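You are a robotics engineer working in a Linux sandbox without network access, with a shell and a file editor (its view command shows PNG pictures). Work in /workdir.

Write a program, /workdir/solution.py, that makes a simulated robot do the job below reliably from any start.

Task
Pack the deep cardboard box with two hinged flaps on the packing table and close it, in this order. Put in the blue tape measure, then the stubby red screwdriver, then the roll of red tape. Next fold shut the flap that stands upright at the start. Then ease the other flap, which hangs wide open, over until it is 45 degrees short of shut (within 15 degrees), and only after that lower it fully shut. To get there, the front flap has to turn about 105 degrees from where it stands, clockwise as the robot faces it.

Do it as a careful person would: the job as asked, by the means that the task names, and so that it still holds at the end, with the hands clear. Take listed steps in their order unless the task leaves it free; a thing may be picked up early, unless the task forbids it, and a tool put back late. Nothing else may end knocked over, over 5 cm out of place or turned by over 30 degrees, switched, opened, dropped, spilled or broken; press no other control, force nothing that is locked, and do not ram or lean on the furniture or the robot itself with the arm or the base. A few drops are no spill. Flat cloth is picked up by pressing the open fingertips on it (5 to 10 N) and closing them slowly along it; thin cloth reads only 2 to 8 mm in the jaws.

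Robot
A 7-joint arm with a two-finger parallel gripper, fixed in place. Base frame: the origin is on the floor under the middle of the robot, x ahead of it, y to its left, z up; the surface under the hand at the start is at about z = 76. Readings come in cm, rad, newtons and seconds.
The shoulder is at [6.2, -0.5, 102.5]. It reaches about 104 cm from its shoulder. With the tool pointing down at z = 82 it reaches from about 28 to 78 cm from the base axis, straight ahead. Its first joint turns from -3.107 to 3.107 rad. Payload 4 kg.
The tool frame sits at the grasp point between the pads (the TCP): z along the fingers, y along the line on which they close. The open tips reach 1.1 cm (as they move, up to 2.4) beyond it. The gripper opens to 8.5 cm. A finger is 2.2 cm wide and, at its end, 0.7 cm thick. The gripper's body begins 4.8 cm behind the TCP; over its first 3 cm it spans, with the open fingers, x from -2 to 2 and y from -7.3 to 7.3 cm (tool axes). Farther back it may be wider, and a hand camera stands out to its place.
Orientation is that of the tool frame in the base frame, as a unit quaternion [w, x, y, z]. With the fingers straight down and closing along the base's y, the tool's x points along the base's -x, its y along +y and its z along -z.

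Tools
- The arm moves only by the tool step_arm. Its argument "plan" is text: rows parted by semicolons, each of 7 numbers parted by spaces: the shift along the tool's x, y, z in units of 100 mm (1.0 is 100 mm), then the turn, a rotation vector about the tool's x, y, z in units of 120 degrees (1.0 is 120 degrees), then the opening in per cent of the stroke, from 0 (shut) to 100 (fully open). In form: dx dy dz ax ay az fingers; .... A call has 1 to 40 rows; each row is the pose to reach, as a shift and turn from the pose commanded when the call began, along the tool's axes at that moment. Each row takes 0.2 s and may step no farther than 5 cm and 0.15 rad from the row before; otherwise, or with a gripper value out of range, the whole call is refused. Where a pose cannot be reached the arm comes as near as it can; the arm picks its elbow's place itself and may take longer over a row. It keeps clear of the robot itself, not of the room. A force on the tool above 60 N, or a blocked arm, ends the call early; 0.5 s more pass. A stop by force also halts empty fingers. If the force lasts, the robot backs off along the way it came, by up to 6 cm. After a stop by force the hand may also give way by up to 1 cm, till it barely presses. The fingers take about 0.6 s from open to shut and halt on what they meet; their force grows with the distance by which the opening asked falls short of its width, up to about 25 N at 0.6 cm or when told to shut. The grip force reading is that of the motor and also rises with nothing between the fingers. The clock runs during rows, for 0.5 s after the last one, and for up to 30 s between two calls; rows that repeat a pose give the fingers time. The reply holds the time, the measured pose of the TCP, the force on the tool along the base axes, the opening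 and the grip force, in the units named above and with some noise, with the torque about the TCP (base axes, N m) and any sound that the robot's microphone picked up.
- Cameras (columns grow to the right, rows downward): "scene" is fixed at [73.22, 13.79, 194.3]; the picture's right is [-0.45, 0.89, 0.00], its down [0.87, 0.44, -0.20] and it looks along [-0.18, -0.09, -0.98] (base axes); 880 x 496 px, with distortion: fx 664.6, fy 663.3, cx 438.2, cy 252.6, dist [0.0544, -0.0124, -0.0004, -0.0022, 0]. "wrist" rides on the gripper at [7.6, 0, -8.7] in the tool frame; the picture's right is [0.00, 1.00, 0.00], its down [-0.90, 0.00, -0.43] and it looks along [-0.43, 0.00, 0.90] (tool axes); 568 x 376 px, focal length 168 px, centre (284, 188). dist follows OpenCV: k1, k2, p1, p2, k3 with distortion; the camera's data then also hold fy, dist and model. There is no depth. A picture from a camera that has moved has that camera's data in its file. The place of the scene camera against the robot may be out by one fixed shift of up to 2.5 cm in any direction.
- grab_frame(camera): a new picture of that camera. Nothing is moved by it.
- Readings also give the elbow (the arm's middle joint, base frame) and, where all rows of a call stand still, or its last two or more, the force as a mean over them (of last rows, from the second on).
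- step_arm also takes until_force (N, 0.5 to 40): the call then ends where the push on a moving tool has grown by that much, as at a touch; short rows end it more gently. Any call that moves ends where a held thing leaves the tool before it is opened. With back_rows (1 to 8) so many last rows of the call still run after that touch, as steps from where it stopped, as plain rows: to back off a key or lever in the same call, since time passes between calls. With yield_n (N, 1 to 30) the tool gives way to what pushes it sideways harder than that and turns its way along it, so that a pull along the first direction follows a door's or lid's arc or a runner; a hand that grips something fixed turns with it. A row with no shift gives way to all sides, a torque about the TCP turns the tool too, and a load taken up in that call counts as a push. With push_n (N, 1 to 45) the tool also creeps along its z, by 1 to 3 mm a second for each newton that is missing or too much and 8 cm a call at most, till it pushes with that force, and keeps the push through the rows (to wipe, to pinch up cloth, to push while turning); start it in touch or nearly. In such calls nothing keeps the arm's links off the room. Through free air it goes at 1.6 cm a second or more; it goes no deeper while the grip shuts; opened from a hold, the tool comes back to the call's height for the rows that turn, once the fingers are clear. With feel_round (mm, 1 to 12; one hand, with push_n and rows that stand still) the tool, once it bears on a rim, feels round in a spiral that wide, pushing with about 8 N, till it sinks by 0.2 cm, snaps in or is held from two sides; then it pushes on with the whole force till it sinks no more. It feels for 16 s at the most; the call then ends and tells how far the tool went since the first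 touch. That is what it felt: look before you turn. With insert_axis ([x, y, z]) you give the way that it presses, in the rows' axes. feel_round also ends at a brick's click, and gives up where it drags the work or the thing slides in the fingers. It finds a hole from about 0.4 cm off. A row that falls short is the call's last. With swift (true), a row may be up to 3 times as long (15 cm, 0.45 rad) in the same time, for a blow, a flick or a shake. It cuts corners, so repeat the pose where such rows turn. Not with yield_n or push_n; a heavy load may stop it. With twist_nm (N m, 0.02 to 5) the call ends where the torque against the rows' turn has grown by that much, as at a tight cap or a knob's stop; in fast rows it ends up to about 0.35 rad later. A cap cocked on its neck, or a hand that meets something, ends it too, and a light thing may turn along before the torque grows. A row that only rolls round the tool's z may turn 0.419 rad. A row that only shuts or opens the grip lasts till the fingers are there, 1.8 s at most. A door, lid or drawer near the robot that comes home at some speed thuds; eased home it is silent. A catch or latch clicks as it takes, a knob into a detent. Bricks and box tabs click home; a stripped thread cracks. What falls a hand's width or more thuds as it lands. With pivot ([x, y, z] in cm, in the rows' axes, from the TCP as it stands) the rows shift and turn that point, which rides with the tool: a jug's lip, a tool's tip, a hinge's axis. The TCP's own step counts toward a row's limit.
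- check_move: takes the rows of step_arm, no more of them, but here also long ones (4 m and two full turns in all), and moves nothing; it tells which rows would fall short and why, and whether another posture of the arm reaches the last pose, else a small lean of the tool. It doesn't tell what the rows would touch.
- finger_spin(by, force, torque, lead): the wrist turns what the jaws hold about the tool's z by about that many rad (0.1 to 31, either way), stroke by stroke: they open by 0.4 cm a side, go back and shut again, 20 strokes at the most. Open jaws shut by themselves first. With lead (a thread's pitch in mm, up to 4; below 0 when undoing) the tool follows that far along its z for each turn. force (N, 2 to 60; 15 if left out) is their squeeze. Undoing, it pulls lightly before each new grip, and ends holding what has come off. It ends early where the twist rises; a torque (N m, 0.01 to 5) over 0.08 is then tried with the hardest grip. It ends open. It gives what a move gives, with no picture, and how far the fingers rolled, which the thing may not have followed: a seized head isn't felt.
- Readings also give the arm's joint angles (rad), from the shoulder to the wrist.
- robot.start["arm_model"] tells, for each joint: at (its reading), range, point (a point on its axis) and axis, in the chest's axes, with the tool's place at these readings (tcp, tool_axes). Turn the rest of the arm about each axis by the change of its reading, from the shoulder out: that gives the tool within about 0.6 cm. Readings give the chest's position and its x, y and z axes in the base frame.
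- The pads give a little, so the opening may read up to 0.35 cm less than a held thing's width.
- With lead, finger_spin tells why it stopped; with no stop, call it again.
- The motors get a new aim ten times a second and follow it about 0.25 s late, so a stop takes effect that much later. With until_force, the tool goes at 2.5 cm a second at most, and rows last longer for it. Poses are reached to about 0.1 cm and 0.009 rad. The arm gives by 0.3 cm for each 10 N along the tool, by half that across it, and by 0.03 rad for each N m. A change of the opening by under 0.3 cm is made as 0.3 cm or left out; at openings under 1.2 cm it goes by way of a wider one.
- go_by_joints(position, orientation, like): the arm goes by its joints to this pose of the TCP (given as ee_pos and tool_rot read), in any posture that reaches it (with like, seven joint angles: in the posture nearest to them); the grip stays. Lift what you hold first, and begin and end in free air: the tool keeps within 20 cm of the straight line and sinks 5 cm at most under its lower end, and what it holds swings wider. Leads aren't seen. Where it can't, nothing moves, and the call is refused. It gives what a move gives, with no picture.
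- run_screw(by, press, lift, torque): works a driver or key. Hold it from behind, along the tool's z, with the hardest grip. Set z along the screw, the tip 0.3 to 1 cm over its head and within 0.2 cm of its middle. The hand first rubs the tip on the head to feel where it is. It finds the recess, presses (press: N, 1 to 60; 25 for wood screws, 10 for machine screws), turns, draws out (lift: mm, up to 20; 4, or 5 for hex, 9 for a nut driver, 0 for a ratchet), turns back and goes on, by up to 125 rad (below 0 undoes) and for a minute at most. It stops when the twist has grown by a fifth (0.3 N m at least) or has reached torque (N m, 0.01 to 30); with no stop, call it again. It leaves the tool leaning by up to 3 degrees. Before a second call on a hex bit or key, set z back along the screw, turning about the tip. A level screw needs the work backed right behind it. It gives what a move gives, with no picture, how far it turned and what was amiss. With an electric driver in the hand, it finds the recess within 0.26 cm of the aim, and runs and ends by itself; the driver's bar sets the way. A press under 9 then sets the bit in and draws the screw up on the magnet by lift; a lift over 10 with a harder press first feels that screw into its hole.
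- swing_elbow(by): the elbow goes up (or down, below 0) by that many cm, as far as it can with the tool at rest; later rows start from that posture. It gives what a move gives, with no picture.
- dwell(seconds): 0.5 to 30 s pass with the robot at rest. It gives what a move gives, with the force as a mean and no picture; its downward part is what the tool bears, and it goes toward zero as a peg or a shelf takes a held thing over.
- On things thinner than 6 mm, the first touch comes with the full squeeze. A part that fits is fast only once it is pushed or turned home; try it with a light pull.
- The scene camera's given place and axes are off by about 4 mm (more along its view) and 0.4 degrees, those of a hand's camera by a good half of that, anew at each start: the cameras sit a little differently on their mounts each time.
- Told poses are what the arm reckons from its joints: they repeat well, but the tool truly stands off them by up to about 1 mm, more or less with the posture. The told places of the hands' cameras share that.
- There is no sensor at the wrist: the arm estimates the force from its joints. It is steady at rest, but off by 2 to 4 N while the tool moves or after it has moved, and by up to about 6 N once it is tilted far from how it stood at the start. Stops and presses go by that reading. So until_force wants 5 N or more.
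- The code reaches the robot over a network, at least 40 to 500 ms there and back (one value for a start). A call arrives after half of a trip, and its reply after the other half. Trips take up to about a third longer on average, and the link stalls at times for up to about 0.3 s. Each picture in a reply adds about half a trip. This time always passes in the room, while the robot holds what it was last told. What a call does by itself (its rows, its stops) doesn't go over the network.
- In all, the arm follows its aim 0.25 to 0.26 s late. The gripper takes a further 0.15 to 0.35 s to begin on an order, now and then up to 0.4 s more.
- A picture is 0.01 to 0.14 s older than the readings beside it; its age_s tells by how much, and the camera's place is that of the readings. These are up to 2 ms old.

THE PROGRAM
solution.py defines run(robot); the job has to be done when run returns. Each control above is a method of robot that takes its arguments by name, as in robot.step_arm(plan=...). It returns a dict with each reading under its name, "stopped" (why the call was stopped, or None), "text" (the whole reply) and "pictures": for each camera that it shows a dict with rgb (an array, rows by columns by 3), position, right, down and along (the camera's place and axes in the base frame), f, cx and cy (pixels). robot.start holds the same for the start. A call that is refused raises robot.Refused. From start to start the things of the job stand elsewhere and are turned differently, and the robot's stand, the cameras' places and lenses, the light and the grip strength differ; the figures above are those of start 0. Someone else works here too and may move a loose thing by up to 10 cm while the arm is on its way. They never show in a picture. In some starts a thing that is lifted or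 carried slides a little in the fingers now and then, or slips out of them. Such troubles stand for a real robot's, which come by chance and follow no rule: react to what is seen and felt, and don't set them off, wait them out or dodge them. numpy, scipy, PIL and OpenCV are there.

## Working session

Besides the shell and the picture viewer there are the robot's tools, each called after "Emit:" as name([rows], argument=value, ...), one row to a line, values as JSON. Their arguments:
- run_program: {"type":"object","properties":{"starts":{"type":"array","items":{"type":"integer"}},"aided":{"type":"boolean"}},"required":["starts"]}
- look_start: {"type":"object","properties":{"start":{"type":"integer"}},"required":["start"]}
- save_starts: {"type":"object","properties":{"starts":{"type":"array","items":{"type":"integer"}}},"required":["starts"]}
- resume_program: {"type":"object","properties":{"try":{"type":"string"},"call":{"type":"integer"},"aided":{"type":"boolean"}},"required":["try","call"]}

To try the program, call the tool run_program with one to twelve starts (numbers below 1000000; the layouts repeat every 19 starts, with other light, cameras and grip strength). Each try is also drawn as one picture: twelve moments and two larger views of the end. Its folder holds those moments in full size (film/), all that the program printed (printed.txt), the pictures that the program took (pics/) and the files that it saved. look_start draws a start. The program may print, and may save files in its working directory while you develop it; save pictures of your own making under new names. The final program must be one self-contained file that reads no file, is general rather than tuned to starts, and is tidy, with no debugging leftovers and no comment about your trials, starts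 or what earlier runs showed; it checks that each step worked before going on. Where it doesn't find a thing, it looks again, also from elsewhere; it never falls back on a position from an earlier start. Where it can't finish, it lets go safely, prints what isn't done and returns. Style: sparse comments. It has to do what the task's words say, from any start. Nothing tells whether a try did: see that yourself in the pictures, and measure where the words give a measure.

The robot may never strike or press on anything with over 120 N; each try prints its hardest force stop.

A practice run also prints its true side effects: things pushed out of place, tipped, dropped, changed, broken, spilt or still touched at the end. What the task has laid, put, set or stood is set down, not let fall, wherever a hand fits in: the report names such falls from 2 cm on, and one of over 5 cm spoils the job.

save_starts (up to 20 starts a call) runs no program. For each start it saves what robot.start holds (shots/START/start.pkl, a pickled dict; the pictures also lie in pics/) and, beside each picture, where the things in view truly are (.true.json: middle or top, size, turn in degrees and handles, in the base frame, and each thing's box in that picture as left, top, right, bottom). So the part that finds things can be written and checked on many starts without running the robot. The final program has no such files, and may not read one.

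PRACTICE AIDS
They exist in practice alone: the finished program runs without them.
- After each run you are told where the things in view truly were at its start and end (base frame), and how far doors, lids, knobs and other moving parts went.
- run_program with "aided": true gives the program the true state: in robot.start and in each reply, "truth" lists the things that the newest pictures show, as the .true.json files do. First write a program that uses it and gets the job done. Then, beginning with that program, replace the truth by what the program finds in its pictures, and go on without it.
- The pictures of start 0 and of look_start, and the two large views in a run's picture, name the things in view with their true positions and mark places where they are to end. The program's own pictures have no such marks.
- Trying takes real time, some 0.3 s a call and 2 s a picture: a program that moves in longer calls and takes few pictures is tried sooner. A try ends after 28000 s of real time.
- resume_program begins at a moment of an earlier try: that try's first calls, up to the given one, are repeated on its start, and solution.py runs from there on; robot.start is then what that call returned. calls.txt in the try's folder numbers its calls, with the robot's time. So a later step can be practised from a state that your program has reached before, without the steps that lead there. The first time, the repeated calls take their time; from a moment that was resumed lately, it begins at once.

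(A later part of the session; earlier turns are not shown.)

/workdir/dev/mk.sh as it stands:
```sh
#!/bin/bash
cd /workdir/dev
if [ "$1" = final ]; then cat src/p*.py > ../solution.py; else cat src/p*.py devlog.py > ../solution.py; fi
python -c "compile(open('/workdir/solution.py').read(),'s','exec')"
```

```bash
cd /workdir/dev; cat src/p4_move.py; cat devlog.py
```

```text
# ---------------------------------------------------------------- moving

# The thing in the hand, the tool pose that took it, and the joint path that led out from there.
Hold = namedtuple("Hold", "thing pose path")


class Mover:
    """Sends planned motions to the robot and keeps track of where it is."""

    def __init__(self, robot):
        self.robot = robot
        self.arm = Arm(robot.start)
        self.opening = FULL_OPEN
        self.hold = self.released = None
        self.note(robot.start)

    @property
    def load(self):
        return self.hold.thing.load(*self.hold.pose) if self.hold else ()

    def release(self):
        """Note that the held thing is out of the hand, and the place under where it left."""
        thing = self.hold.thing.carried(self.hold.pose, (self.tcp, self.tool))
        self.hold, self.released = None, replace(thing, centre=np.r_[thing.centre[:2], TABLE + thing.shape.half[2]])

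    def note(self, reply, aim=None):
        """Take in a reply; `aim` is the pose last commanded, if the call was meant to end there."""
        self.stopped = reply["stopped"]
        self.q = np.array(reply["joint angles"])
        self.width = reply["gripper_width"]
        self.tcp, self.tool = tool_pose(reply)
        if self.hold and self.width < 1.2:
            self.release()
        arrived = aim is not None and not self.stopped and "out of reach" not in reply["text"]
        self.aim = aim if arrived else (self.tcp, self.tool)
        return arrived

    def poses(self, path):
        """Tool poses along a joint path."""
        dense = [np.linspace(a, b, int(np.abs(b - a).max() / 0.12) + 2)[1:] for a, b in zip(path, path[1:])]
        now = self.arm.posture(np.vstack([path[0], *dense]))
        return list(zip(now.tcp, now.tool))

    def spaced(self, poses, pace):
        steps, (tcp, tool) = [], self.aim
        for next_tcp, next_tool in poses:
            turn = Rotation.from_matrix(tool.T @ next_tool).as_rotvec()
            count = int(max(np.linalg.norm(next_tcp - tcp), 25 * np.linalg.norm(turn)) / pace) + 1
            steps += [(tcp + s * (next_tcp - tcp), tool @ Rotation.from_rotvec(s * turn).as_matrix())
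                      for s in np.arange(1, count + 1) / count]
            tcp, tool = next_tcp, next_tool
        return steps

    def glide(self, poses, pace=2.0, **options):
        """Take the tool through these poses, `pace` cm a row at most; False if it stopped short."""
        steps = self.spaced(poses, pace)
        for first in range(0, len(steps), 40):
            chunk, (tcp, tool) = steps[first:first + 40], self.aim
            rows = [(*((p - tcp) @ tool / 10), *Rotation.from_matrix(tool.T @ m).as_rotvec(degrees=True) / 120,
                     100 * self.opening / FULL_OPEN) for p, m in chunk]
            plan = ";".join(" ".join(f"{value:.5f}" for value in row) for row in rows)
            if not self.note(self.robot.step_arm(plan=plan, **options), chunk[-1]):
                return False
        return True

    def nearest(self, poses):
        return int(np.argmin([np.linalg.norm(tcp - self.tcp) for tcp, _ in poses]))

    def feel(self, poses, force, pace=1.5):
        """Glide until something is met. The force reading wanders, so a touch has to repeat to count."""
        steps, touch, hold = self.spaced(poses, pace), None, self.hold
        while not self.glide(steps, 1.1 * pace, until_force=force):
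            again = touch is not None and np.linalg.norm(self.tcp - touch) < 0.6
            if again or not self.stopped or self.hold is not hold:
                return False
            touch = self.tcp
            steps = steps[max(self.nearest(steps) - 1 - int(0.7 / pace), 0):]
            self.glide(steps[:1])
        return True

    def follow(self, poses, goal=-1):
        """Join a path at its nearest pose and follow it, forth or back, to the pose with this index."""
        goal %= len(poses)
        for _ in range(3):
            here = self.nearest(poses)
            if self.glide(poses[here:goal + 1] or poses[goal:here + 1][::-1]):
                return
        raise Trouble("the hand is stuck")

        self.opening = float(np.clip(opening, 0, FULL_OPEN))
        self.glide([self.aim] * 3)

    def hop(self, q, splits=2):
        """Go straight in joint space; what that refuses is done in tool steps."""
        now = self.arm.posture(q)
        x, y, z, w = Rotation.from_matrix(now.tool).as_quat()
        try:
            reply = self.robot.go_by_joints(position=now.tcp.tolist(), orientation=[w, x, y, z], like=q.tolist())
        except self.robot.Refused:
            if splits:
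                return self.hop((self.q + q) / 2, splits - 1) and self.hop(q, splits - 1)
            return self.glide(self.poses([self.q, q]), 1.5)
        return self.note(reply, (now.tcp, now.tool))

    def travel(self, goal, solids):
        """Go to a posture through free air; False if no way is found or the arm is stopped."""
        self.arm.set_hand(self.width, self.load)
        route = self.arm.route(self.q, goal, solids)
        if route is None:
            return False
        for a, b in zip(route, route[1:]):
            count = int((np.abs(b - a) / [0.8, 0.6, 0.8, 0.6, 1.2, 0.9, 2.0]).max()) + 1
            for q in np.linspace(a, b, count + 1)[1:]:
                if not self.hop(q):
                    return False
        return True




# ---- development only
import pickle, time, traceback
_out=[]
def say(*a): _out.append(' '.join(str(x) for x in a))
class Spy:
    def __init__(s,robot):
        s._r=robot; s.start=robot.start; s.Refused=robot.Refused; s.log=[]; s.last=robot.start; s.truth={}; s.n=0; s.tag=''
        s._t(robot.start)
    def _t(s,r):
        for t in r.get('truth') or []: s.truth[t['name']]=t
    def __getattr__(s,name):
        f=getattr(s._r,name)
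        def g(**k):
            s.n+=1
            try: r=f(**k)
            except s.Refused as e:
                say('  #%d %s REFUSED %s'%(s.n,name,e)); raise
            s._t(r)
            if name=='grab_frame':
                p=dict(r['pictures'][k['camera']]); p['rgb']=cv2.imencode('.png',p['rgb'],[cv2.IMWRITE_PNG_COMPRESSION,1])[1]
                s.log.append(dict(n=s.n,tag=s.tag,cam=k['camera'],pic=p,state={a:s.last[a] for a in ('ee_pos','tool_rot','joint angles','gripper_width')},truth=dict(s.truth),fresh=[t['name'] for t in r.get('truth') or []]))
                say('  #%d picture %s %s'%(s.n,k['camera'],s.tag))
            elif 'ee_pos' in r:
                extra=[l[:200] for l in r['text'].split('\n') if not l.startswith(('time_s','ee_pos','tool_rot','wrist_f','moment','gripper','chest','elbow','joint','mean f','truth'))]
                dq=' dq %.2f'%np.abs(np.array(r['joint angles'])-k['like']).max() if 'like' in k else ''
                say('  #%d %s%s t%.1f %s F%s w%.2f g%.0f%s %s%s'%(s.n,name[:4],k.get('until_force',''),r['time_s'],r['ee_pos'],r['wrist_force'],r['gripper_width'],r['gripper_force'],dq,'STOP[%s] '%r['stopped'] if r['stopped'] else '',' | '.join(extra)[:260]))
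                s.last=r
            return r
        return g
    def save(s):
        pickle.dump(dict(start=dict(s.start),log=s.log),open('log.pkl','wb')); open('dev.txt','w').write('\n'.join(_out)+'\n')
def true_box(T):
    b=np.array(T['back flap']['pivot']); f=np.array(T['front flap']['pivot']); c=T['open cardboard box']['centre']
    m=(b+f+np.array(c))/3
    return Box(m[0],m[1],np.arctan2(f[1]-b[1],f[0]-b[0]),np.radians(T['back flap']['now']),np.radians(T['front flap']['now']))
_NAMES={'tape measure':'tape measure','screwdriver':'stubby screwdriver','roll of tape':'insulating tape'}
_run=run
def run(robot):
    spy=Spy(robot); G=globals()
    def wrap(owner,name,after,tag=False):
        f=getattr(owner,name) if owner else G[name]
        def g(*a,**k):
            old=spy.tag
            if tag: spy.tag=name+(':'+a[1].name.split()[-1] if len(a)>1 and hasattr(a[1],'name') else ''); say('>',spy.tag,*([a[1:]] if name=='fold' else []))
            r=f(*a,**k); spy.tag=old
            try:
                m=after(r,*a,**k)
                if m is not None: say(name,m)
            except Exception as e: say(name,'log error',repr(e))
            return r
        if owner: setattr(owner,name,g)
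        else: G[name]=g
    def boxerr(b):
        if 'back flap' not in spy.truth: return '%.1f %.1f %.2f'%(b.x,b.y,b.yaw)
        t=true_box(spy.truth); return 'err %s %.1fdeg'%(t.local(np.array([b.x,b.y,0]))[:2].round(2),np.degrees(np.angle(np.exp(1j*(b.yaw-t.yaw)))))
    def spot(r,job,item,view=None):
        t=spy.truth.get(_NAMES[item.name]); tr='true %s tilt %s'%(t['centre'],t['tilt']) if t else ''
        if r is None: return item.name+' NONE '+tr
        e='err %.2f %.0fdeg'%(np.linalg.norm((r.centre-t['centre'])[:2]),0 if r.shape.round else np.degrees(np.angle(np.exp(1j*(r.yaw-np.radians(t['yaw'])))))) if t else r.centre.round(1)
        return '%s s%d m%.2f %s %s'%(item.name,item.shapes.index(r.shape),Patch(view or _last[0],r.centre,job.box.shell()).match(r),e,tr)
    wrap(None,'search_box',lambda r,*a:'%.2f %s'%(r[1],boxerr(r[0])))
    wrap(None,'search_tray',lambda r,*a:np.mean([w.centre for w in r],0).round() if r else 'none')
    wrap(None,'best_path',lambda r,arm,paths,cost,task,solids,*a:'FAILED' if r is None else 'gap %.2f'%arm.clearance(r,solids).min())
    wrap(None,'flap_angle',lambda r,v,b,e:'%.0f true %s'%(np.degrees(r),[spy.truth[n]['now'] for n in('back flap','front flap') if n in spy.truth]))
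    wrap(Job,'spot',spot); wrap(Job,'spot_in_box',spot); _last=[None]
    wrap(Job,'look',lambda r,*a:_last.__setitem__(0,r))
    wrap(None,'refit_box',lambda r,*a:'%.2f %s'%(r[1],boxerr(r[0])) if spy.tag.startswith('put_in') else None)
    wrap(None,'fit_thing',lambda r,v,sh,sp,yaws,so:'at grasp m%.2f moved %.2f'%(r[1],np.linalg.norm(r[0].grip-sp)) if len(yaws)==1 else None)
    wrap(Job,'survey',lambda r,j:'%s shift %s'%(boxerr(j.box),j.scene_shift.round(1)),True)
    wrap(Mover,'travel',lambda r,j,g,s:'FAILED' if not r else 'dev %.2f'%np.abs(j.q-g).max() if np.abs(j.q-g).max()>.08 else None)
    wrap(Job,'put_in',lambda r,*a:r,True); wrap(Job,'fell_in',lambda r,*a:r,True)
    for n in ('locate','approach','pick_up','let_go','pack','fold','measure_flap','set_down','slide_clear','find_box'): wrap(Job,n,lambda *a,**k:None,True)
    t0=time.process_time()
    try: _run(spy)
    except Exception: say(traceback.format_exc()); raise
    finally:
        spy.save(); print('calls',spy.n,'cpu %.0f'%(time.process_time()-t0),'stops',sum('STOP[' in l and 'step6' not in l for l in _out),'approaches',sum(l.startswith('> approach') for l in _out),'pushes',sum(l.startswith('> measure_flap') for l in _out))
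```

```bash
cd /workdir/dev; cat src/p5_job.py
```

```text
# ---------------------------------------------------------------- the job

def first_plan(plan, *args):
    """The planners start from random postures, so a failure is worth a second and third go."""
    return next((path for path in (plan(*args) for _ in range(3)) if path is not None), None)


class Job(Mover):
    SEARCH_SPOTS = [np.array([x, y, TABLE]) for x, y in ((45, 0), (40, 35), (40, -35), (70, 25), (70, -25),
                                                         (15, 55), (15, -55))]

    def __init__(self, robot):
        super().__init__(robot)
        self.box, self.tray = Box(60.0, 0.0, 0.0), []
        self.scene_shift = np.zeros(3)
        self.things = {}

    # Looking

    def look(self, camera="wrist"):
        picture = self.robot.grab_frame(camera=camera)["pictures"][camera]
        self.arm.set_hand(self.width, self.load)
        if camera == "scene":
            return View(picture, self.arm, self.q, 2.5, self.scene_shift)
        return View(picture, self.arm, self.q, 0.3)

    def clutter(self, but=None):
        return STAND + self.tray + [thing.solid() for name, thing in self.things.items() if name != but]

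    def fixtures(self, but=None):
        return self.clutter(but) + [self.box.block(), *self.box.flaps()]

    def room(self):
        return self.fixtures() + [table_top(raised=8)]

    def hover(self, target, height, solids):
        """Bring the hand's camera over a point."""
        eye = np.r_[target[:2] - 10 * unit(target[:2]), height]
        self.arm.set_hand(self.width, self.load)
        return any(self.travel(q, solids) for q in plan_view(self.arm, target, eye, solids))

    def find_box(self, box, strength=1.0, trust=0.25):
        """Measure the box from above, starting from a guess of that strength. Returns the view of it."""
        anywhere = STAND + [table_top((UPPER_ARM,), RIM + FLAP_LENGTH - TABLE)]
        spots = cycle(self.SEARCH_SPOTS)
        for _ in range(10):
            if strength < BOX_SHOWS:
                self.hover(next(spots), RIM + 45, anywhere)
                box, strength = max((search_box(self.look(camera), self.box, trust) for camera in ("scene", "wrist")),
                                    key=lambda fit: fit[1])
                continue
            self.box = box
            self.hover(box.place([0, 0, RIM]), RIM + 36, self.room() + [box.flap(FRONT, box.back)])
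            view = self.look()
            box, strength = search_box(view, box, trust)
            if strength >= BOX_SHOWS and box.lies_like(self.box, 8, np.pi):
                self.box = box
                return view
        raise Trouble("the box was not found")

    def survey(self):
        """Find the box, the tray and the things. The box also tells the scene camera's offset."""
        wrist = self.find_box(*search_box(self.look("scene"), self.box), trust=0.0)
        scene = self.look("scene")
        seen, strength = refit_box(scene, self.box)
        if strength >= BOX_SHOWS and seen.lies_like(self.box, 4.5, 0.2):
            self.scene_shift = np.array([self.box.x - seen.x, self.box.y - seen.y, 0])
            scene.eye = scene.eye + self.scene_shift
        self.tray = search_tray([scene, wrist], self.box)
        for item in ITEMS:
            self.spot(item, wrist)
            self.spot(item, scene)

    def spot(self, item, view):
        """Look for an item outside the box and remember where it lies."""
        thing = search_thing(view, item.shapes, self.box.shell() + self.tray, lambda at: ~self.box.holds(at))
        if thing:
            self.things[item.name] = thing
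        return thing

    def spot_in_box(self, item):
        """The same inside the box, where it is dark and a poorer match has to do."""
        thing = search_thing(self.look(), item.shapes, self.box.shell(), self.box.holds, slack=0.15)
        if thing:
            self.things[item.name] = thing
        return thing

    def locate(self, item):
        """Look for an item from here, then from over the places where it may be."""
        last = self.things.pop(item.name, None)
        places = ([last.centre] if last else []) + [self.box.place([0, 0, TABLE])] + self.SEARCH_SPOTS
        for place in [None] + places:
            if place is None or self.hover(place, RIM + 25, self.room()):
                thing = self.spot(item, self.look("scene")) or self.spot(item, self.look())
                if thing:
                    return thing
        return None

    # Packing

    def approach(self, item, thing, loosely=False):
        """Bring the open fingers round a thing. Returns the path back out, or None, and the thing as last seen."""
        def plan(thing, start=None):
            return plan_grasp(self.arm, thing.loosely() if loosely else thing, self.fixtures(item.name), start)

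        path = first_plan(plan, thing)
        if path is None:
            if loosely:
                self.hover(thing.centre, RIM + 10, self.room())
            else:
                self.slide_clear(item, thing)
            return None, self.spot(item, self.look())
        self.set_grip(FULL_OPEN if loosely else thing.shape.opening)
        if not self.travel(path[-1], self.room()):
            return None, None
        view = self.look()
        seen = {other.name: self.spot(other, view) for other in ITEMS}[item.name]
        path = plan(seen, path[None, :1]) if seen and seen.lies_like(thing, 3.0, 0.3) else None
        if path is None:
            return None, seen
        way_out = self.poses(path)
        if self.feel(way_out[::-1], 10):
            thing, match = fit_thing(self.look(), seen.shape, seen.grip, [seen.yaw], self.box.shell())
            if match > seen.shape.least_match - 0.05 and thing.lies_like(seen, 0.8, 0.2):
                return path, seen
        self.follow(way_out)
        return None, self.spot(item, self.look())

    def slide_clear(self, item, thing):
        """Draw a thing along the table, away from a wall that leaves no room to grasp it."""
        path, _ = self.approach(item, thing, loosely=True)
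        if path is None:
            return
        self.set_grip(0)
        _, away = self.arm.gaps(self.arm.balls(self.arm.posture(self.q)), self.fixtures(item.name), with_way=True)
        tcp, tool = self.aim
        self.feel([(tcp + 7 * unit(away[self.arm.part == TIP].sum(0) * [1, 1, 0]), tool)], 10, pace=0.6)
        self.set_grip(FULL_OPEN)
        self.follow([(at + self.tcp - tcp, axes) for at, axes in self.poses(path)])

    def way_in(self, item):
        return first_plan(plan_set_down, self.arm, self.box, self.hold.thing.shape, self.load, self.hold.pose[1][2],
                          self.clutter(), item.slot)

    def pick_up(self, item, thing):
        """Grasp and lift. Returns the path into the box, or None, and the thing as last seen."""
        way_out, thing = self.approach(item, thing)
        if way_out is None:
            return None, thing
        self.set_grip(0)
        path = None
        if abs(self.width - thing.shape.width) < 0.6:
            self.hold = Hold(self.things.pop(item.name), (self.tcp, self.tool), way_out)
            path = self.way_in(item)
        if path is None:
            self.hold = None
            self.set_grip(thing.shape.opening)
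        self.follow(self.poses(way_out))
        return path, self.spot(item, self.look()) if path is None else thing

    def carry(self, goal):
        """Take the load to a posture; False if it did not get there."""
        for solids in (self.room() + [self.box.over_front_flap()], self.room()):
            if self.hold and self.travel(goal, solids):
                return bool(self.hold)
        return False

    def set_down(self, way_out):
        """Lower the load along a path until it bears, and let go if that is near the path's end."""
        tcp, tool = way_out[0]
        low = [pose for pose in way_out if pose[0][2] < tcp[2] + 4]
        if self.feel(way_out[len(low):][::-1], 15) and self.hold:
            self.feel(low[::-1] + [(tcp - 1.5 * UP, tool)], 6, pace=0.3)
        if self.hold and self.tcp[2] < tcp[2] + 3.5:
            self.release()
            self.set_grip(self.width + 1.2)

    def put_in(self, item, path):
        """Carry the load to the box, see that the box is still there, and set it down; True if it is seen inside."""
        if not self.carry(path[-1]):
            return False
        box, strength = refit_box(self.look(), self.box)
        if strength < BOX_SHOWS or not box.lies_like(self.box, 1.5, 0.05):
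            self.find_box(self.box)
            path = self.way_in(item) if self.hold else None
            if path is None or not self.carry(path[-1]):
                return False
        way_out = self.poses(path)
        self.set_down(way_out)
        inside = not self.hold and self.box.holds(self.released.centre)
        if inside:
            self.follow(way_out, int(0.4 * len(way_out)))
            inside = self.spot_in_box(item)
        self.follow(way_out)
        return bool(inside)

    def let_go(self):
        """Put back what the hand still holds."""
        if self.hold:
            path = self.hold.path
            if self.carry(path[-1]):
                self.set_down(self.poses(path))
                self.follow(self.poses(path))

    def fell_in(self, item):
        """Whether a thing that left the hand and is nowhere on the table lies in the box."""
        for along in (0, -12, 12):
            if self.hover(self.box.place([along, 0, TABLE]), RIM + 18, self.room()) and self.spot_in_box(item):
                return True
        self.things[item.name] = self.released
        return self.box.holds(self.released.centre)

    def pack(self, item):
        thing = self.released = None
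        for _ in range(16):
            thing = thing or self.locate(item)
            if not thing:
                if self.released and self.fell_in(item):
                    return
                raise Trouble(f"the {item.name} was not found")
            path, thing = self.pick_up(item, thing)
            if path is not None:
                if self.put_in(item, path):
                    return
                self.let_go()
                if self.hold:
                    break
                self.things[item.name], thing = self.released, None
        raise Trouble(f"the {item.name} could not be put in the box")

    # Closing

    def measure_flap(self, end):
        angle = flap_angle([self.find_box(self.box), self.look("scene")], self.box, end)
        self.box = self.box.with_angle(end, angle)
        return angle

    def fold(self, end, degrees, tolerance):
        """Push a flap over to an angle, slowly at the end, and see that it stays there."""
        goal = np.radians(degrees)
        self.set_grip(0)
        for _ in range(4):
            first = self.box.angle(end)
            path = first_plan(plan_push, self.arm, self.box, end, first + 0.05, goal, self.clutter())
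            if path is not None and self.travel(path[0], self.room()):
                if self.glide(self.poses(path[:-3]), 1.2) and self.glide(self.poses(path[-4:-2]), 0.15):
                    self.box = self.box.with_angle(end, goal)
                    self.follow(self.poses(path[-3:]))
                else:
                    self.glide([(self.tcp + 8 * UP, self.tool)])
            if self.measure_flap(end) < goal + np.radians(tolerance):
                return
        raise Trouble("the flap would not stay where it was pushed")


def run(robot):
    job = Job(robot)
    steps = [("find the box", job.survey),
             *[(f"put in the {item.name}", partial(job.pack, item)) for item in ITEMS],
             ("shut the upright flap", partial(job.fold, BACK, 0, 5)),
             ("ease the other flap to 45 degrees", partial(job.fold, FRONT, 45, 10)),
             ("shut the other flap", partial(job.fold, FRONT, 0, 5))]
    for count, (_, step) in enumerate(steps):
        try:
            step()
        except (Trouble, robot.Refused) as trouble:
            print(f"Stopped: {trouble}. Not done: {', '.join(name for name, _ in steps[count:])}.")
            with suppress(Trouble, robot.Refused):
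                job.let_go()
            return
    print("The box is packed and shut.")
```

```bash
cd /workdir/dev; ./mk.sh; wc -l ../solution.py; ls /workdir; ls /workdir/runs 2>/dev/null | tail
```

```text
1407 ../solution.py
dev
pics
runs
shots
solution.py
start0
014_start1
014_start11
014_start12
014_start13
014_start14
014_start15
014_start16
014_start17
014_start18
014_start4
```

Emit:
run_program(starts=[18,19,21,22,24,25,26,27,28,29], aided=true)

```text
start 18: the program ran to its end; ended at 279 s after 117 calls; force stops 0; side effects: none; picture: runs/015_start18/film.png
truly, at the start (base frame, cm): tape measure middle [45.2, 25.0, 79.3], turned -73.0 degrees; open cardboard box middle [74.1, 5.7, 89.5], turned 171.0 degrees; stubby screwdriver middle [48.0, 1.6, 77.6], turned 99.0 degrees; insulating tape middle [46.3, -17.3, 76.9], turned 120.0 degrees; back flap middle [70.8, -13.8, 112.6], turned to 90.0 degrees (shut 0.0, open 170.0); front flap middle [78.8, 33.5, 107.9], turned to 150.3 degrees (shut 0.0, open 170.0)
truly, at the end (base frame, cm): open cardboard box middle [74.1, 5.7, 89.5], turned 170.0 degrees; insulating tape middle [73.4, 5.7, 77.3], turned -173.0 degrees; back flap middle [72.4, -4.5, 103.1], turned to -0.0 degrees (shut 0.0, open 170.0); front flap middle [75.8, 15.7, 103.2], turned to 0.3 degrees (shut 0.0, open 170.0)
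truly, parts that move: back flap turns from 0 (shut) to 170 (open) degrees: 90 at the start, -0 to 90 on the way, -0 at the end; front flap turns from 0 (shut) to 170 (open) degrees: 150.3 at the start, 0.3 to 150.7 on the way, 0.3 at the end
The box is packed and shut.
calls 117 cpu 27 stops 0 approaches 3 pushes 3

start 19: the program ran to its end; ended at 370 s after 153 calls; force stops 0; side effects: none; picture: runs/015_start19/film.png
truly, at the start (base frame, cm): tape measure middle [47.8, 12.8, 79.3], turned 79.0 degrees; open cardboard box middle [75.5, 9.6, 89.5], turned -156.0 degrees; stubby screwdriver middle [33.1, 1.2, 77.6], turned 77.0 degrees; insulating tape middle [43.0, -16.1, 76.9], turned -177.0 degrees; back flap middle [83.6, -8.5, 112.6], turned to 90.0 degrees (shut 0.0, open 170.0); front flap middle [64.0, 35.4, 107.9], turned to 150.3 degrees (shut 0.0, open 170.0)
truly, at the end (base frame, cm): open cardboard box middle [75.5, 9.6, 89.5], turned -156.0 degrees; insulating tape middle [74.8, 9.6, 77.3], turned 165.0 degrees; back flap middle [79.7, 0.2, 103.2], turned to 0.2 degrees (shut 0.0, open 170.0); front flap middle [71.4, 18.8, 103.2], turned to 0.6 degrees (shut 0.0, open 170.0)
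truly, parts that move: back flap turns from 0 (shut) to 170 (open) degrees: 90 at the start, 0.2 to 90 on the way, 0.2 at the end; front flap turns from 0 (shut) to 170 (open) degrees: 150.3 at the start, 0.6 to 150.8 on the way, 0.6 at the end
The box is packed and shut.
calls 153 cpu 34 stops 1 approaches 4 pushes 3

start 21: the program ran to its end; ended at 381 s after 170 calls; force stops 0; side effects: none; picture: runs/015_start21/film.png
truly, at the start (base frame, cm): tape measure middle [53.2, 27.3, 79.3], turned 104.0 degrees; open cardboard box middle [75.1, 6.7, 89.5], turned -159.0 degrees; stubby screwdriver middle [44.1, 13.8, 77.6], turned -22.0 degrees; insulating tape middle [51.5, 2.3, 76.9], turned -179.0 degrees; back flap middle [82.2, -11.8, 112.6], turned to 90.0 degrees (shut 0.0, open 170.0); front flap middle [65.0, 33.1, 107.9], turned to 150.3 degrees (shut 0.0, open 170.0)
truly, at the end (base frame, cm): open cardboard box middle [75.1, 6.7, 89.5], turned -159.0 degrees; stubby screwdriver middle [74.3, 9.3, 78.1], turned 149.0 degrees; insulating tape middle [72.6, 2.3, 77.3], turned -143.0 degrees; back flap middle [78.8, -2.9, 103.2], turned to 0.2 degrees (shut 0.0, open 170.0); front flap middle [71.5, 16.2, 103.2], turned to 0.4 degrees (shut 0.0, open 170.0)
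truly, parts that move: back flap turns from 0 (shut) to 170 (open) degrees: 90 at the start, 0.2 to 90 on the way, 0.2 at the end; front flap turns from 0 (shut) to 170 (open) degrees: 150.3 at the start, 0.4 to 150.7 on the way, 0.4 at the end
The box is packed and shut.
calls 170 cpu 42 stops 2 approaches 4 pushes 3

start 22: the program ran to its end; ended at 332 s after 128 calls; force stops 0; side effects: tape was dropped, not set down; tape measure was let fall 17 cm into its place; picture: runs/015_start22/film.png
truly, at the start (base frame, cm): tape measure middle [47.8, 12.1, 79.3], turned 12.0 degrees; open cardboard box middle [71.3, 8.3, 89.5], turned -22.0 degrees; stubby screwdriver middle [33.0, -10.9, 77.6], turned -68.0 degrees; insulating tape middle [44.0, -8.5, 76.9], turned 131.0 degrees; back flap middle [78.8, 26.6, 112.6], turned to 90.0 degrees (shut 0.0, open 170.0); front flap middle [60.6, -17.8, 107.9], turned to 150.3 degrees (shut 0.0, open 170.0)
truly, at the end (base frame, cm): open cardboard box middle [71.3, 8.3, 89.5], turned -22.0 degrees; insulating tape middle [69.7, 8.7, 77.3], turned -136.0 degrees; back flap middle [75.2, 17.8, 103.2], turned to 0.2 degrees (shut 0.0, open 170.0); front flap middle [67.5, -1.1, 103.2], turned to 0.7 degrees (shut 0.0, open 170.0)
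truly, parts that move: back flap turns from 0 (shut) to 170 (open) degrees: 90 at the start, 0.2 to 90 on the way, 0.2 at the end; front flap turns from 0 (shut) to 170 (open) degrees: 150.3 at the start, 0.7 to 150.7 on the way, 0.7 at the end
The box is packed and shut.
calls 128 cpu 32 stops 1 approaches 3 pushes 3

start 24: the program ran to its end; ended at 431 s after 211 calls; force stops 0; side effects: none; picture: runs/015_start24/film.png
truly, at the start (base frame, cm): tape measure middle [78.7, 20.8, 79.3], turned 178.0 degrees; open cardboard box middle [70.0, -7.4, 89.5], turned 3.0 degrees; stubby screwdriver middle [47.8, 10.3, 77.6], turned 33.0 degrees; insulating tape middle [33.7, 4.8, 76.9], turned -143.0 degrees; back flap middle [69.0, 12.3, 112.6], turned to 90.0 degrees (shut 0.0, open 170.0); front flap middle [71.4, -35.6, 107.9], turned to 150.3 degrees (shut 0.0, open 170.0)
truly, at the end (base frame, cm): open cardboard box middle [70.0, -7.4, 89.5], turned 3.0 degrees; insulating tape middle [68.6, -7.7, 77.3], turned 169.0 degrees; back flap middle [69.5, 2.9, 103.1], turned to -0.0 degrees (shut 0.0, open 170.0); front flap middle [70.5, -17.5, 103.2], turned to 0.5 degrees (shut 0.0, open 170.0)
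truly, parts that move: back flap turns from 0 (shut) to 170 (open) degrees: 90 at the start, 0 to 90 on the way, -0 at the end; front flap turns from 0 (shut) to 170 (open) degrees: 150.3 at the start, 0.5 to 150.8 on the way, 0.5 at the end
The box is packed and shut.
calls 211 cpu 58 stops 0 approaches 4 pushes 3

start 25: the program ran to its end; ended at 290 s after 119 calls; force stops 0; side effects: none; picture: runs/015_start25/film.png
truly, at the start (base frame, cm): tape measure middle [71.6, 30.4, 79.3], turned 177.0 degrees; open cardboard box middle [54.8, -18.0, 89.5], turned 106.0 degrees; stubby screwdriver middle [40.0, 19.9, 77.6], turned -66.0 degrees; insulating tape middle [53.8, 35.4, 76.9], turned 64.0 degrees; back flap middle [35.8, -23.6, 112.6], turned to 90.0 degrees (shut 0.0, open 170.0); front flap middle [81.9, -10.1, 107.9], turned to 150.3 degrees (shut 0.0, open 170.0)
truly, at the end (base frame, cm): open cardboard box middle [54.8, -18.0, 89.5], turned 106.0 degrees; insulating tape middle [54.4, -16.4, 77.3], turned -8.0 degrees; back flap middle [44.9, -20.9, 103.1], turned to -0.0 degrees (shut 0.0, open 170.0); front flap middle [64.5, -15.2, 103.1], turned to 0.0 degrees (shut 0.0, open 170.0)
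truly, parts that move: back flap turns from 0 (shut) to 170 (open) degrees: 90 at the start, 0 to 90 on the way, -0 at the end; front flap turns from 0 (shut) to 170 (open) degrees: 150.3 at the start, 0 to 150.7 on the way, 0 at the end
The box is packed and shut.
calls 119 cpu 25 stops 0 approaches 3 pushes 3

start 26: the program ran to its end; ended at 315 s after 121 calls; force stops 0; side effects: none; picture: runs/015_start26/film.png
truly, at the start (base frame, cm): tape measure middle [64.9, -38.2, 79.3], turned -115.0 degrees; open cardboard box middle [36.6, -61.7, 89.5], turned -63.0 degrees; stubby screwdriver middle [60.7, -29.3, 77.6], turned 179.0 degrees; insulating tape middle [40.7, -23.5, 76.9], turned 33.0 degrees; back flap middle [54.3, -52.7, 112.6], turned to 90.0 degrees (shut 0.0, open 170.0); front flap middle [11.4, -74.4, 107.9], turned to 150.3 degrees (shut 0.0, open 170.0)
truly, at the end (base frame, cm): open cardboard box middle [36.6, -61.7, 89.5], turned -63.0 degrees; insulating tape middle [35.8, -60.2, 77.3], turned 42.0 degrees; back flap middle [45.8, -57.0, 103.1], turned to -0.0 degrees (shut 0.0, open 170.0); front flap middle [27.6, -66.2, 103.3], turned to 0.8 degrees (shut 0.0, open 170.0)
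truly, parts that move: back flap turns from 0 (shut) to 170 (open) degrees: 90 at the start, -0 to 90 on the way, -0 at the end; front flap turns from 0 (shut) to 170 (open) degrees: 150.3 at the start, 0.8 to 150.7 on the way, 0.8 at the end
The box is packed and shut.
calls 121 cpu 36 stops 0 approaches 3 pushes 3

start 27: the program ran to its end; ended at 351 s after 126 calls; force stops 0; side effects: none; picture: runs/015_start27/film.png
truly, at the start (base frame, cm): tape measure middle [49.5, 25.0, 79.3], turned 159.0 degrees; open cardboard box middle [84.1, 6.9, 89.5], turned -177.0 degrees; stubby screwdriver middle [45.5, 2.5, 77.6], turned -98.0 degrees; insulating tape middle [59.2, -10.8, 76.9], turned 104.0 degrees; back flap middle [85.2, -12.9, 112.6], turned to 90.0 degrees (shut 0.0, open 170.0); front flap middle [82.5, 35.0, 107.9], turned to 150.3 degrees (shut 0.0, open 170.0)
truly, at the end (base frame, cm): open cardboard box middle [84.1, 6.9, 89.5], turned -177.0 degrees; insulating tape middle [86.2, 6.1, 77.3], turned 179.0 degrees; back flap middle [84.7, -3.4, 103.1], turned to -0.0 degrees (shut 0.0, open 170.0); front flap middle [83.5, 17.0, 103.2], turned to 0.4 degrees (shut 0.0, open 170.0)
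truly, parts that move: back flap turns from 0 (shut) to 170 (open) degrees: 90 at the start, 0 to 90 on the way, -0 at the end; front flap turns from 0 (shut) to 170 (open) degrees: 150.3 at the start, 0.4 to 150.9 on the way, 0.4 at the end
The box is packed and shut.
calls 126 cpu 29 stops 0 approaches 3 pushes 3

start 28: the program ran to its end; ended at 367 s after 159 calls; force stops 0; side effects: none; picture: runs/015_start28/film.png
truly, at the start (base frame, cm): tape measure middle [47.7, 20.1, 79.3], turned -177.0 degrees; open cardboard box middle [81.6, -1.4, 89.5], turned 173.0 degrees; stubby screwdriver middle [47.6, 33.5, 77.6], turned -66.0 degrees; insulating tape middle [50.1, -11.2, 76.9], turned -24.0 degrees; back flap middle [79.1, -21.0, 112.6], turned to 90.0 degrees (shut 0.0, open 170.0); front flap middle [85.2, 26.6, 107.9], turned to 150.3 degrees (shut 0.0, open 170.0)
truly, at the end (base frame, cm): open cardboard box middle [81.6, -1.4, 89.5], turned 173.0 degrees; insulating tape middle [80.3, -1.9, 77.3], turned -54.0 degrees; back flap middle [80.3, -11.6, 103.1], turned to -0.0 degrees (shut 0.0, open 170.0); front flap middle [82.9, 8.6, 103.1], turned to -0.0 degrees (shut 0.0, open 170.0)
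truly, parts that move: back flap turns from 0 (shut) to 170 (open) degrees: 90 at the start, 0 to 90 on the way, -0 at the end; front flap turns from 0 (shut) to 170 (open) degrees: 150.3 at the start, -0 to 150.8 on the way, -0 at the end
The box is packed and shut.
calls 159 cpu 50 stops 0 approaches 3 pushes 3

start 29: the program ran to its end; ended at 316 s after 123 calls; force stops 0; side effects: none; picture: runs/015_start29/film.png
truly, at the start (base frame, cm): tape measure middle [68.2, 20.0, 79.3], turned 95.0 degrees; open cardboard box middle [49.8, -22.4, 89.5], turned 132.0 degrees; stubby screwdriver middle [59.9, 18.7, 77.6], turned -82.0 degrees; insulating tape middle [29.3, 25.6, 76.9], turned 179.0 degrees; back flap middle [35.2, -35.8, 112.6], turned to 90.0 degrees (shut 0.0, open 170.0); front flap middle [70.6, -3.4, 107.9], turned to 150.3 degrees (shut 0.0, open 170.0)
truly, at the end (base frame, cm): tape measure middle [40.4, -28.8, 79.7], turned -4.0 degrees; open cardboard box middle [49.8, -22.4, 89.5], turned 132.0 degrees; insulating tape middle [48.8, -21.6, 77.3], turned 132.0 degrees; back flap middle [42.2, -29.4, 103.1], turned to 0.0 degrees (shut 0.0, open 170.0); front flap middle [57.3, -15.6, 103.2], turned to 0.6 degrees (shut 0.0, open 170.0)
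truly, parts that move: back flap turns from 0 (shut) to 170 (open) degrees: 90 at the start, 0 to 90 on the way, 0 at the end; front flap turns from 0 (shut) to 170 (open) degrees: 150.3 at the start, 0.6 to 150.7 on the way, 0.6 at the end
The box is packed and shut.
calls 123 cpu 32 stops 0 approaches 3 pushes 3
```

```bash
cd /workdir/runs; cat 015_start22/dev.txt | cut -c1-260 | head -90; cat 015_start22/calls.txt | head -50
```

```text
> survey
  #1 picture scene survey
search_box 0.60 err [1.33 2.14] -0.2deg
> find_box
  #2 go_b t6.8 [47.4, -12.87, 125.84] F[0.3, 1.0, -2.3] w8.51 g0 dq 0.00 
  #3 go_b t11.3 [58.92, 5.0, 128.11] F[-0.8, -2.0, -1.0] w8.51 g0 dq 0.05 
  #4 picture wrist find_box
search_box 0.54 err [ 0.28 -0.04] -0.5deg
  #5 picture scene survey
search_tray [61. 54. 81.]
spot tape measure NONE true [47.8, 12.1, 79.3] tilt 1
spot tape measure s0 m0.93 err 1.17 2deg true [47.8, 12.1, 79.3] tilt 1
spot screwdriver NONE true [33.0, -10.9, 77.6] tilt 0
spot screwdriver NONE true [33.0, -10.9, 77.6] tilt 0
spot roll of tape s0 m0.90 err 0.14 0deg true [44.0, -8.5, 76.9] tilt 0
spot roll of tape NONE true [44.0, -8.5, 76.9] tilt 0
survey err [ 0.28 -0.04] -0.5deg shift [-2.6  1.3  0. ]
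> pack:measure
> locate:measure
  #6 picture scene locate:measure
spot tape measure s0 m0.92 err 1.18 2deg true [47.8, 12.1, 79.3] tilt 1
> pick_up:measure
> approach:measure
best_path gap 4.03
  #7 step t22.6 [58.9, 4.99, 128.1] F[-0.8, -1.9, -1.2] w5.99 g0 
  #8 go_b t24.8 [56.17, 10.99, 113.08] F[0.7, 0.3, -2.0] w5.99 g0 dq 0.00 
  #9 go_b t27.0 [52.25, 14.24, 102.36] F[0.9, 0.1, -0.5] w5.99 g0 dq 0.03 
  #10 go_b t29.1 [46.37, 11.21, 91.99] F[-0.1, 0.8, -3.1] w5.99 g0 dq 0.03 
  #11 picture wrist approach:measure
spot tape measure s0 m0.94 err 0.22 1deg true [47.8, 12.1, 79.3] tilt 1
spot screwdriver NONE true [33.0, -10.9, 77.6] tilt 0
spot roll of tape s0 m0.95 err 0.16 0deg true [44.0, -8.5, 76.9] tilt 0
best_path gap 3.25
  #12 step10 t37.0 [47.95, 11.91, 80.99] F[-0.5, 1.6, -1.4] w5.99 g0 
  #13 picture wrist approach:measure
fit_thing at grasp m0.86 moved 0.40
  #14 step t39.8 [47.96, 11.91, 81.02] F[-0.1, 0.7, -1.5] w3.19 g33 
best_path gap 2.79
  #15 step t43.1 [47.39, 11.81, 92.01] F[-0.1, 0.4, -6.0] w3.19 g33 
> put_in:measure
  #16 go_b t45.5 [52.33, 18.13, 102.0] F[0.8, -1.2, -5.1] w3.19 g33 dq 0.02 
  #17 go_b t47.6 [60.15, 22.67, 113.75] F[0.5, -2.3, -2.7] w3.19 g33 dq 0.01 
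  #18 go_b t49.2 [70.1, 19.12, 113.19] F[0.9, -1.4, -5.0] w3.19 g33 dq 0.01 
  #19 go_b t51.5 [75.54, 19.03, 113.57] F[0.3, 0.2, -4.8] w3.19 g33 dq 0.03 
  #20 go_b t53.7 [79.25, 18.58, 112.57] F[-0.9, 0.4, -3.5] w3.19 g33 dq 0.04 
  #21 picture wrist put_in:measure
refit_box 0.47 err [-0.89 -0.22] -0.3deg
> set_down
  #22 step15 t60.5 [77.44, 18.49, 99.86] F[0.0, -0.2, -1.6] w0.45 g3 STOP[stopped in row 11: the held thing left the tool; the commanded pose is now the measured one] heard: thud | stopped in row 11: the held thing left the tool; the commanded pose is now the 
  #23 step t62.8 [75.22, 18.77, 91.87] F[0.4, 2.3, -2.1] w0.00 g27 
  #24 picture wrist put_in:measure
spot_in_box tape measure s2 m0.80 err 0.51 179deg true [83.0, 20.9, 78.0] tilt 90
  #25 step t67.9 [79.26, 18.49, 112.55] F[-0.1, 1.0, 0.3] w0.00 g27 
put_in True
> pack:screwdriver
> locate:screwdriver
  #26 picture scene locate:screwdriver
spot screwdriver NONE true [33.0, -10.9, 77.6] tilt 0
  #27 picture wrist locate:screwdriver
spot screwdriver NONE true [33.0, -10.9, 77.6] tilt 0
  #28 go_b t72.6 [69.41, 11.84, 116.62] F[0.1, -0.6, -0.1] w0.00 g26 dq 0.01 
  #29 go_b t75.8 [56.47, 6.31, 117.54] F[2.5, 1.1, -1.6] w0.00 g27 dq 0.05 
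  #30 picture scene locate:screwdriver
spot screwdriver NONE true [33.0, -10.9, 77.6] tilt 0
  #31 picture wrist locate:screwdriver
spot screwdriver NONE true [33.0, -10.9, 77.6] tilt 0
  #32 go_b t79.3 [43.26, 2.37, 119.63] F[-0.2, 1.8, -2.9] w0.00 g26 dq 0.01 
  #33 go_b t81.2 [30.2, 0.06, 117.51] F[-0.6, 0.8, -0.1] w0.00 g26 dq 0.01 
  #34 picture scene locate:screwdriver
spot screwdriver NONE true [33.0, -10.9, 77.6] tilt 0
  #35 picture wrist locate:screwdriver
spot screwdriver s0 m0.71 err 0.29 -4deg true [33.0, -10.9, 77.6] tilt 0
> pick_up:screwdriver
> approach:screwdriver
best_path gap 3.72
  #36 step t85.3 [30.2, 0.06, 117.5] F[-0.5, 0.0, -1.9] w6.19 g0 
  #37 go_b t89.3 [31.93, -8.24, 89.69] F[0.5, 1.2, -0.7] w6.19 g0 dq 0.08 
  #38 picture wrist approach:screwdriver
spot tape measure NONE true [83.0, 20.9, 78.0] tilt 90
spot screwdriver s0 m0.90 err 0.23 -3deg true [33.0, -10.9, 77.6] tilt 0
spot roll of tape s0 m0.97 err 0.18 0deg true [44.0, -8.5, 76.9] tilt 0
best_path gap 3.89
  #39 step10 t96.8 [32.16, -8.61, 78.78] F[-0.6, 0.9, -0.9] w6.19 g0 
  #40 picture wrist approach:screwdriver
fit_thing at grasp m0.90 moved 0.21
  #41 step t99.5 [32.15, -8.61, 78.79] F[-0.4, 1.2, -1.2] w3.56 g33 
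best_path gap 2.57
  #42 step t102.8 [31.94, -8.37, 89.8] F[0.5, 0.2, -2.7] w3.56 g33 
> put_in:screwdriver
  #43 go_b t105.2 [36.63, -4.2, 91.24] F[0.9, 1.0, -1.7] w3.56 g32 dq 0.01 
1 0.2 s grab_frame
2 6.8 s go_by_joints
3 11.3 s go_by_joints
4 11.7 s grab_frame
5 13.8 s grab_frame
6 19.3 s grab_frame
7 22.6 s step_arm
8 24.8 s go_by_joints
9 27.0 s go_by_joints
10 29.1 s go_by_joints
11 29.5 s grab_frame
12 37.0 s step_arm
13 37.5 s grab_frame
14 39.8 s step_arm
15 43.1 s step_arm
16 45.5 s go_by_joints
17 47.6 s go_by_joints
18 49.2 s go_by_joints
19 51.5 s go_by_joints
20 53.7 s go_by_joints
21 54.1 s grab_frame
22 60.5 s step_arm
23 62.8 s step_arm
24 63.3 s grab_frame
25 67.9 s step_arm
26 68.3 s grab_frame
27 69.2 s grab_frame
28 72.6 s go_by_joints
29 75.8 s go_by_joints
30 76.1 s grab_frame
31 76.9 s grab_frame
32 79.3 s go_by_joints
33 81.2 s go_by_joints
34 81.7 s grab_frame
35 82.5 s grab_frame
36 85.3 s step_arm
37 89.3 s go_by_joints
38 89.7 s grab_frame
39 96.8 s step_arm
40 97.2 s grab_frame
41 99.5 s step_arm
42 102.8 s step_arm
43 105.2 s go_by_joints
44 107.0 s go_by_joints
45 109.5 s go_by_joints
46 111.9 s go_by_joints
47 114.0 s go_by_joints
48 115.7 s go_by_joints
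49 116.1 s grab_frame
50 129.3 s step_arm
```

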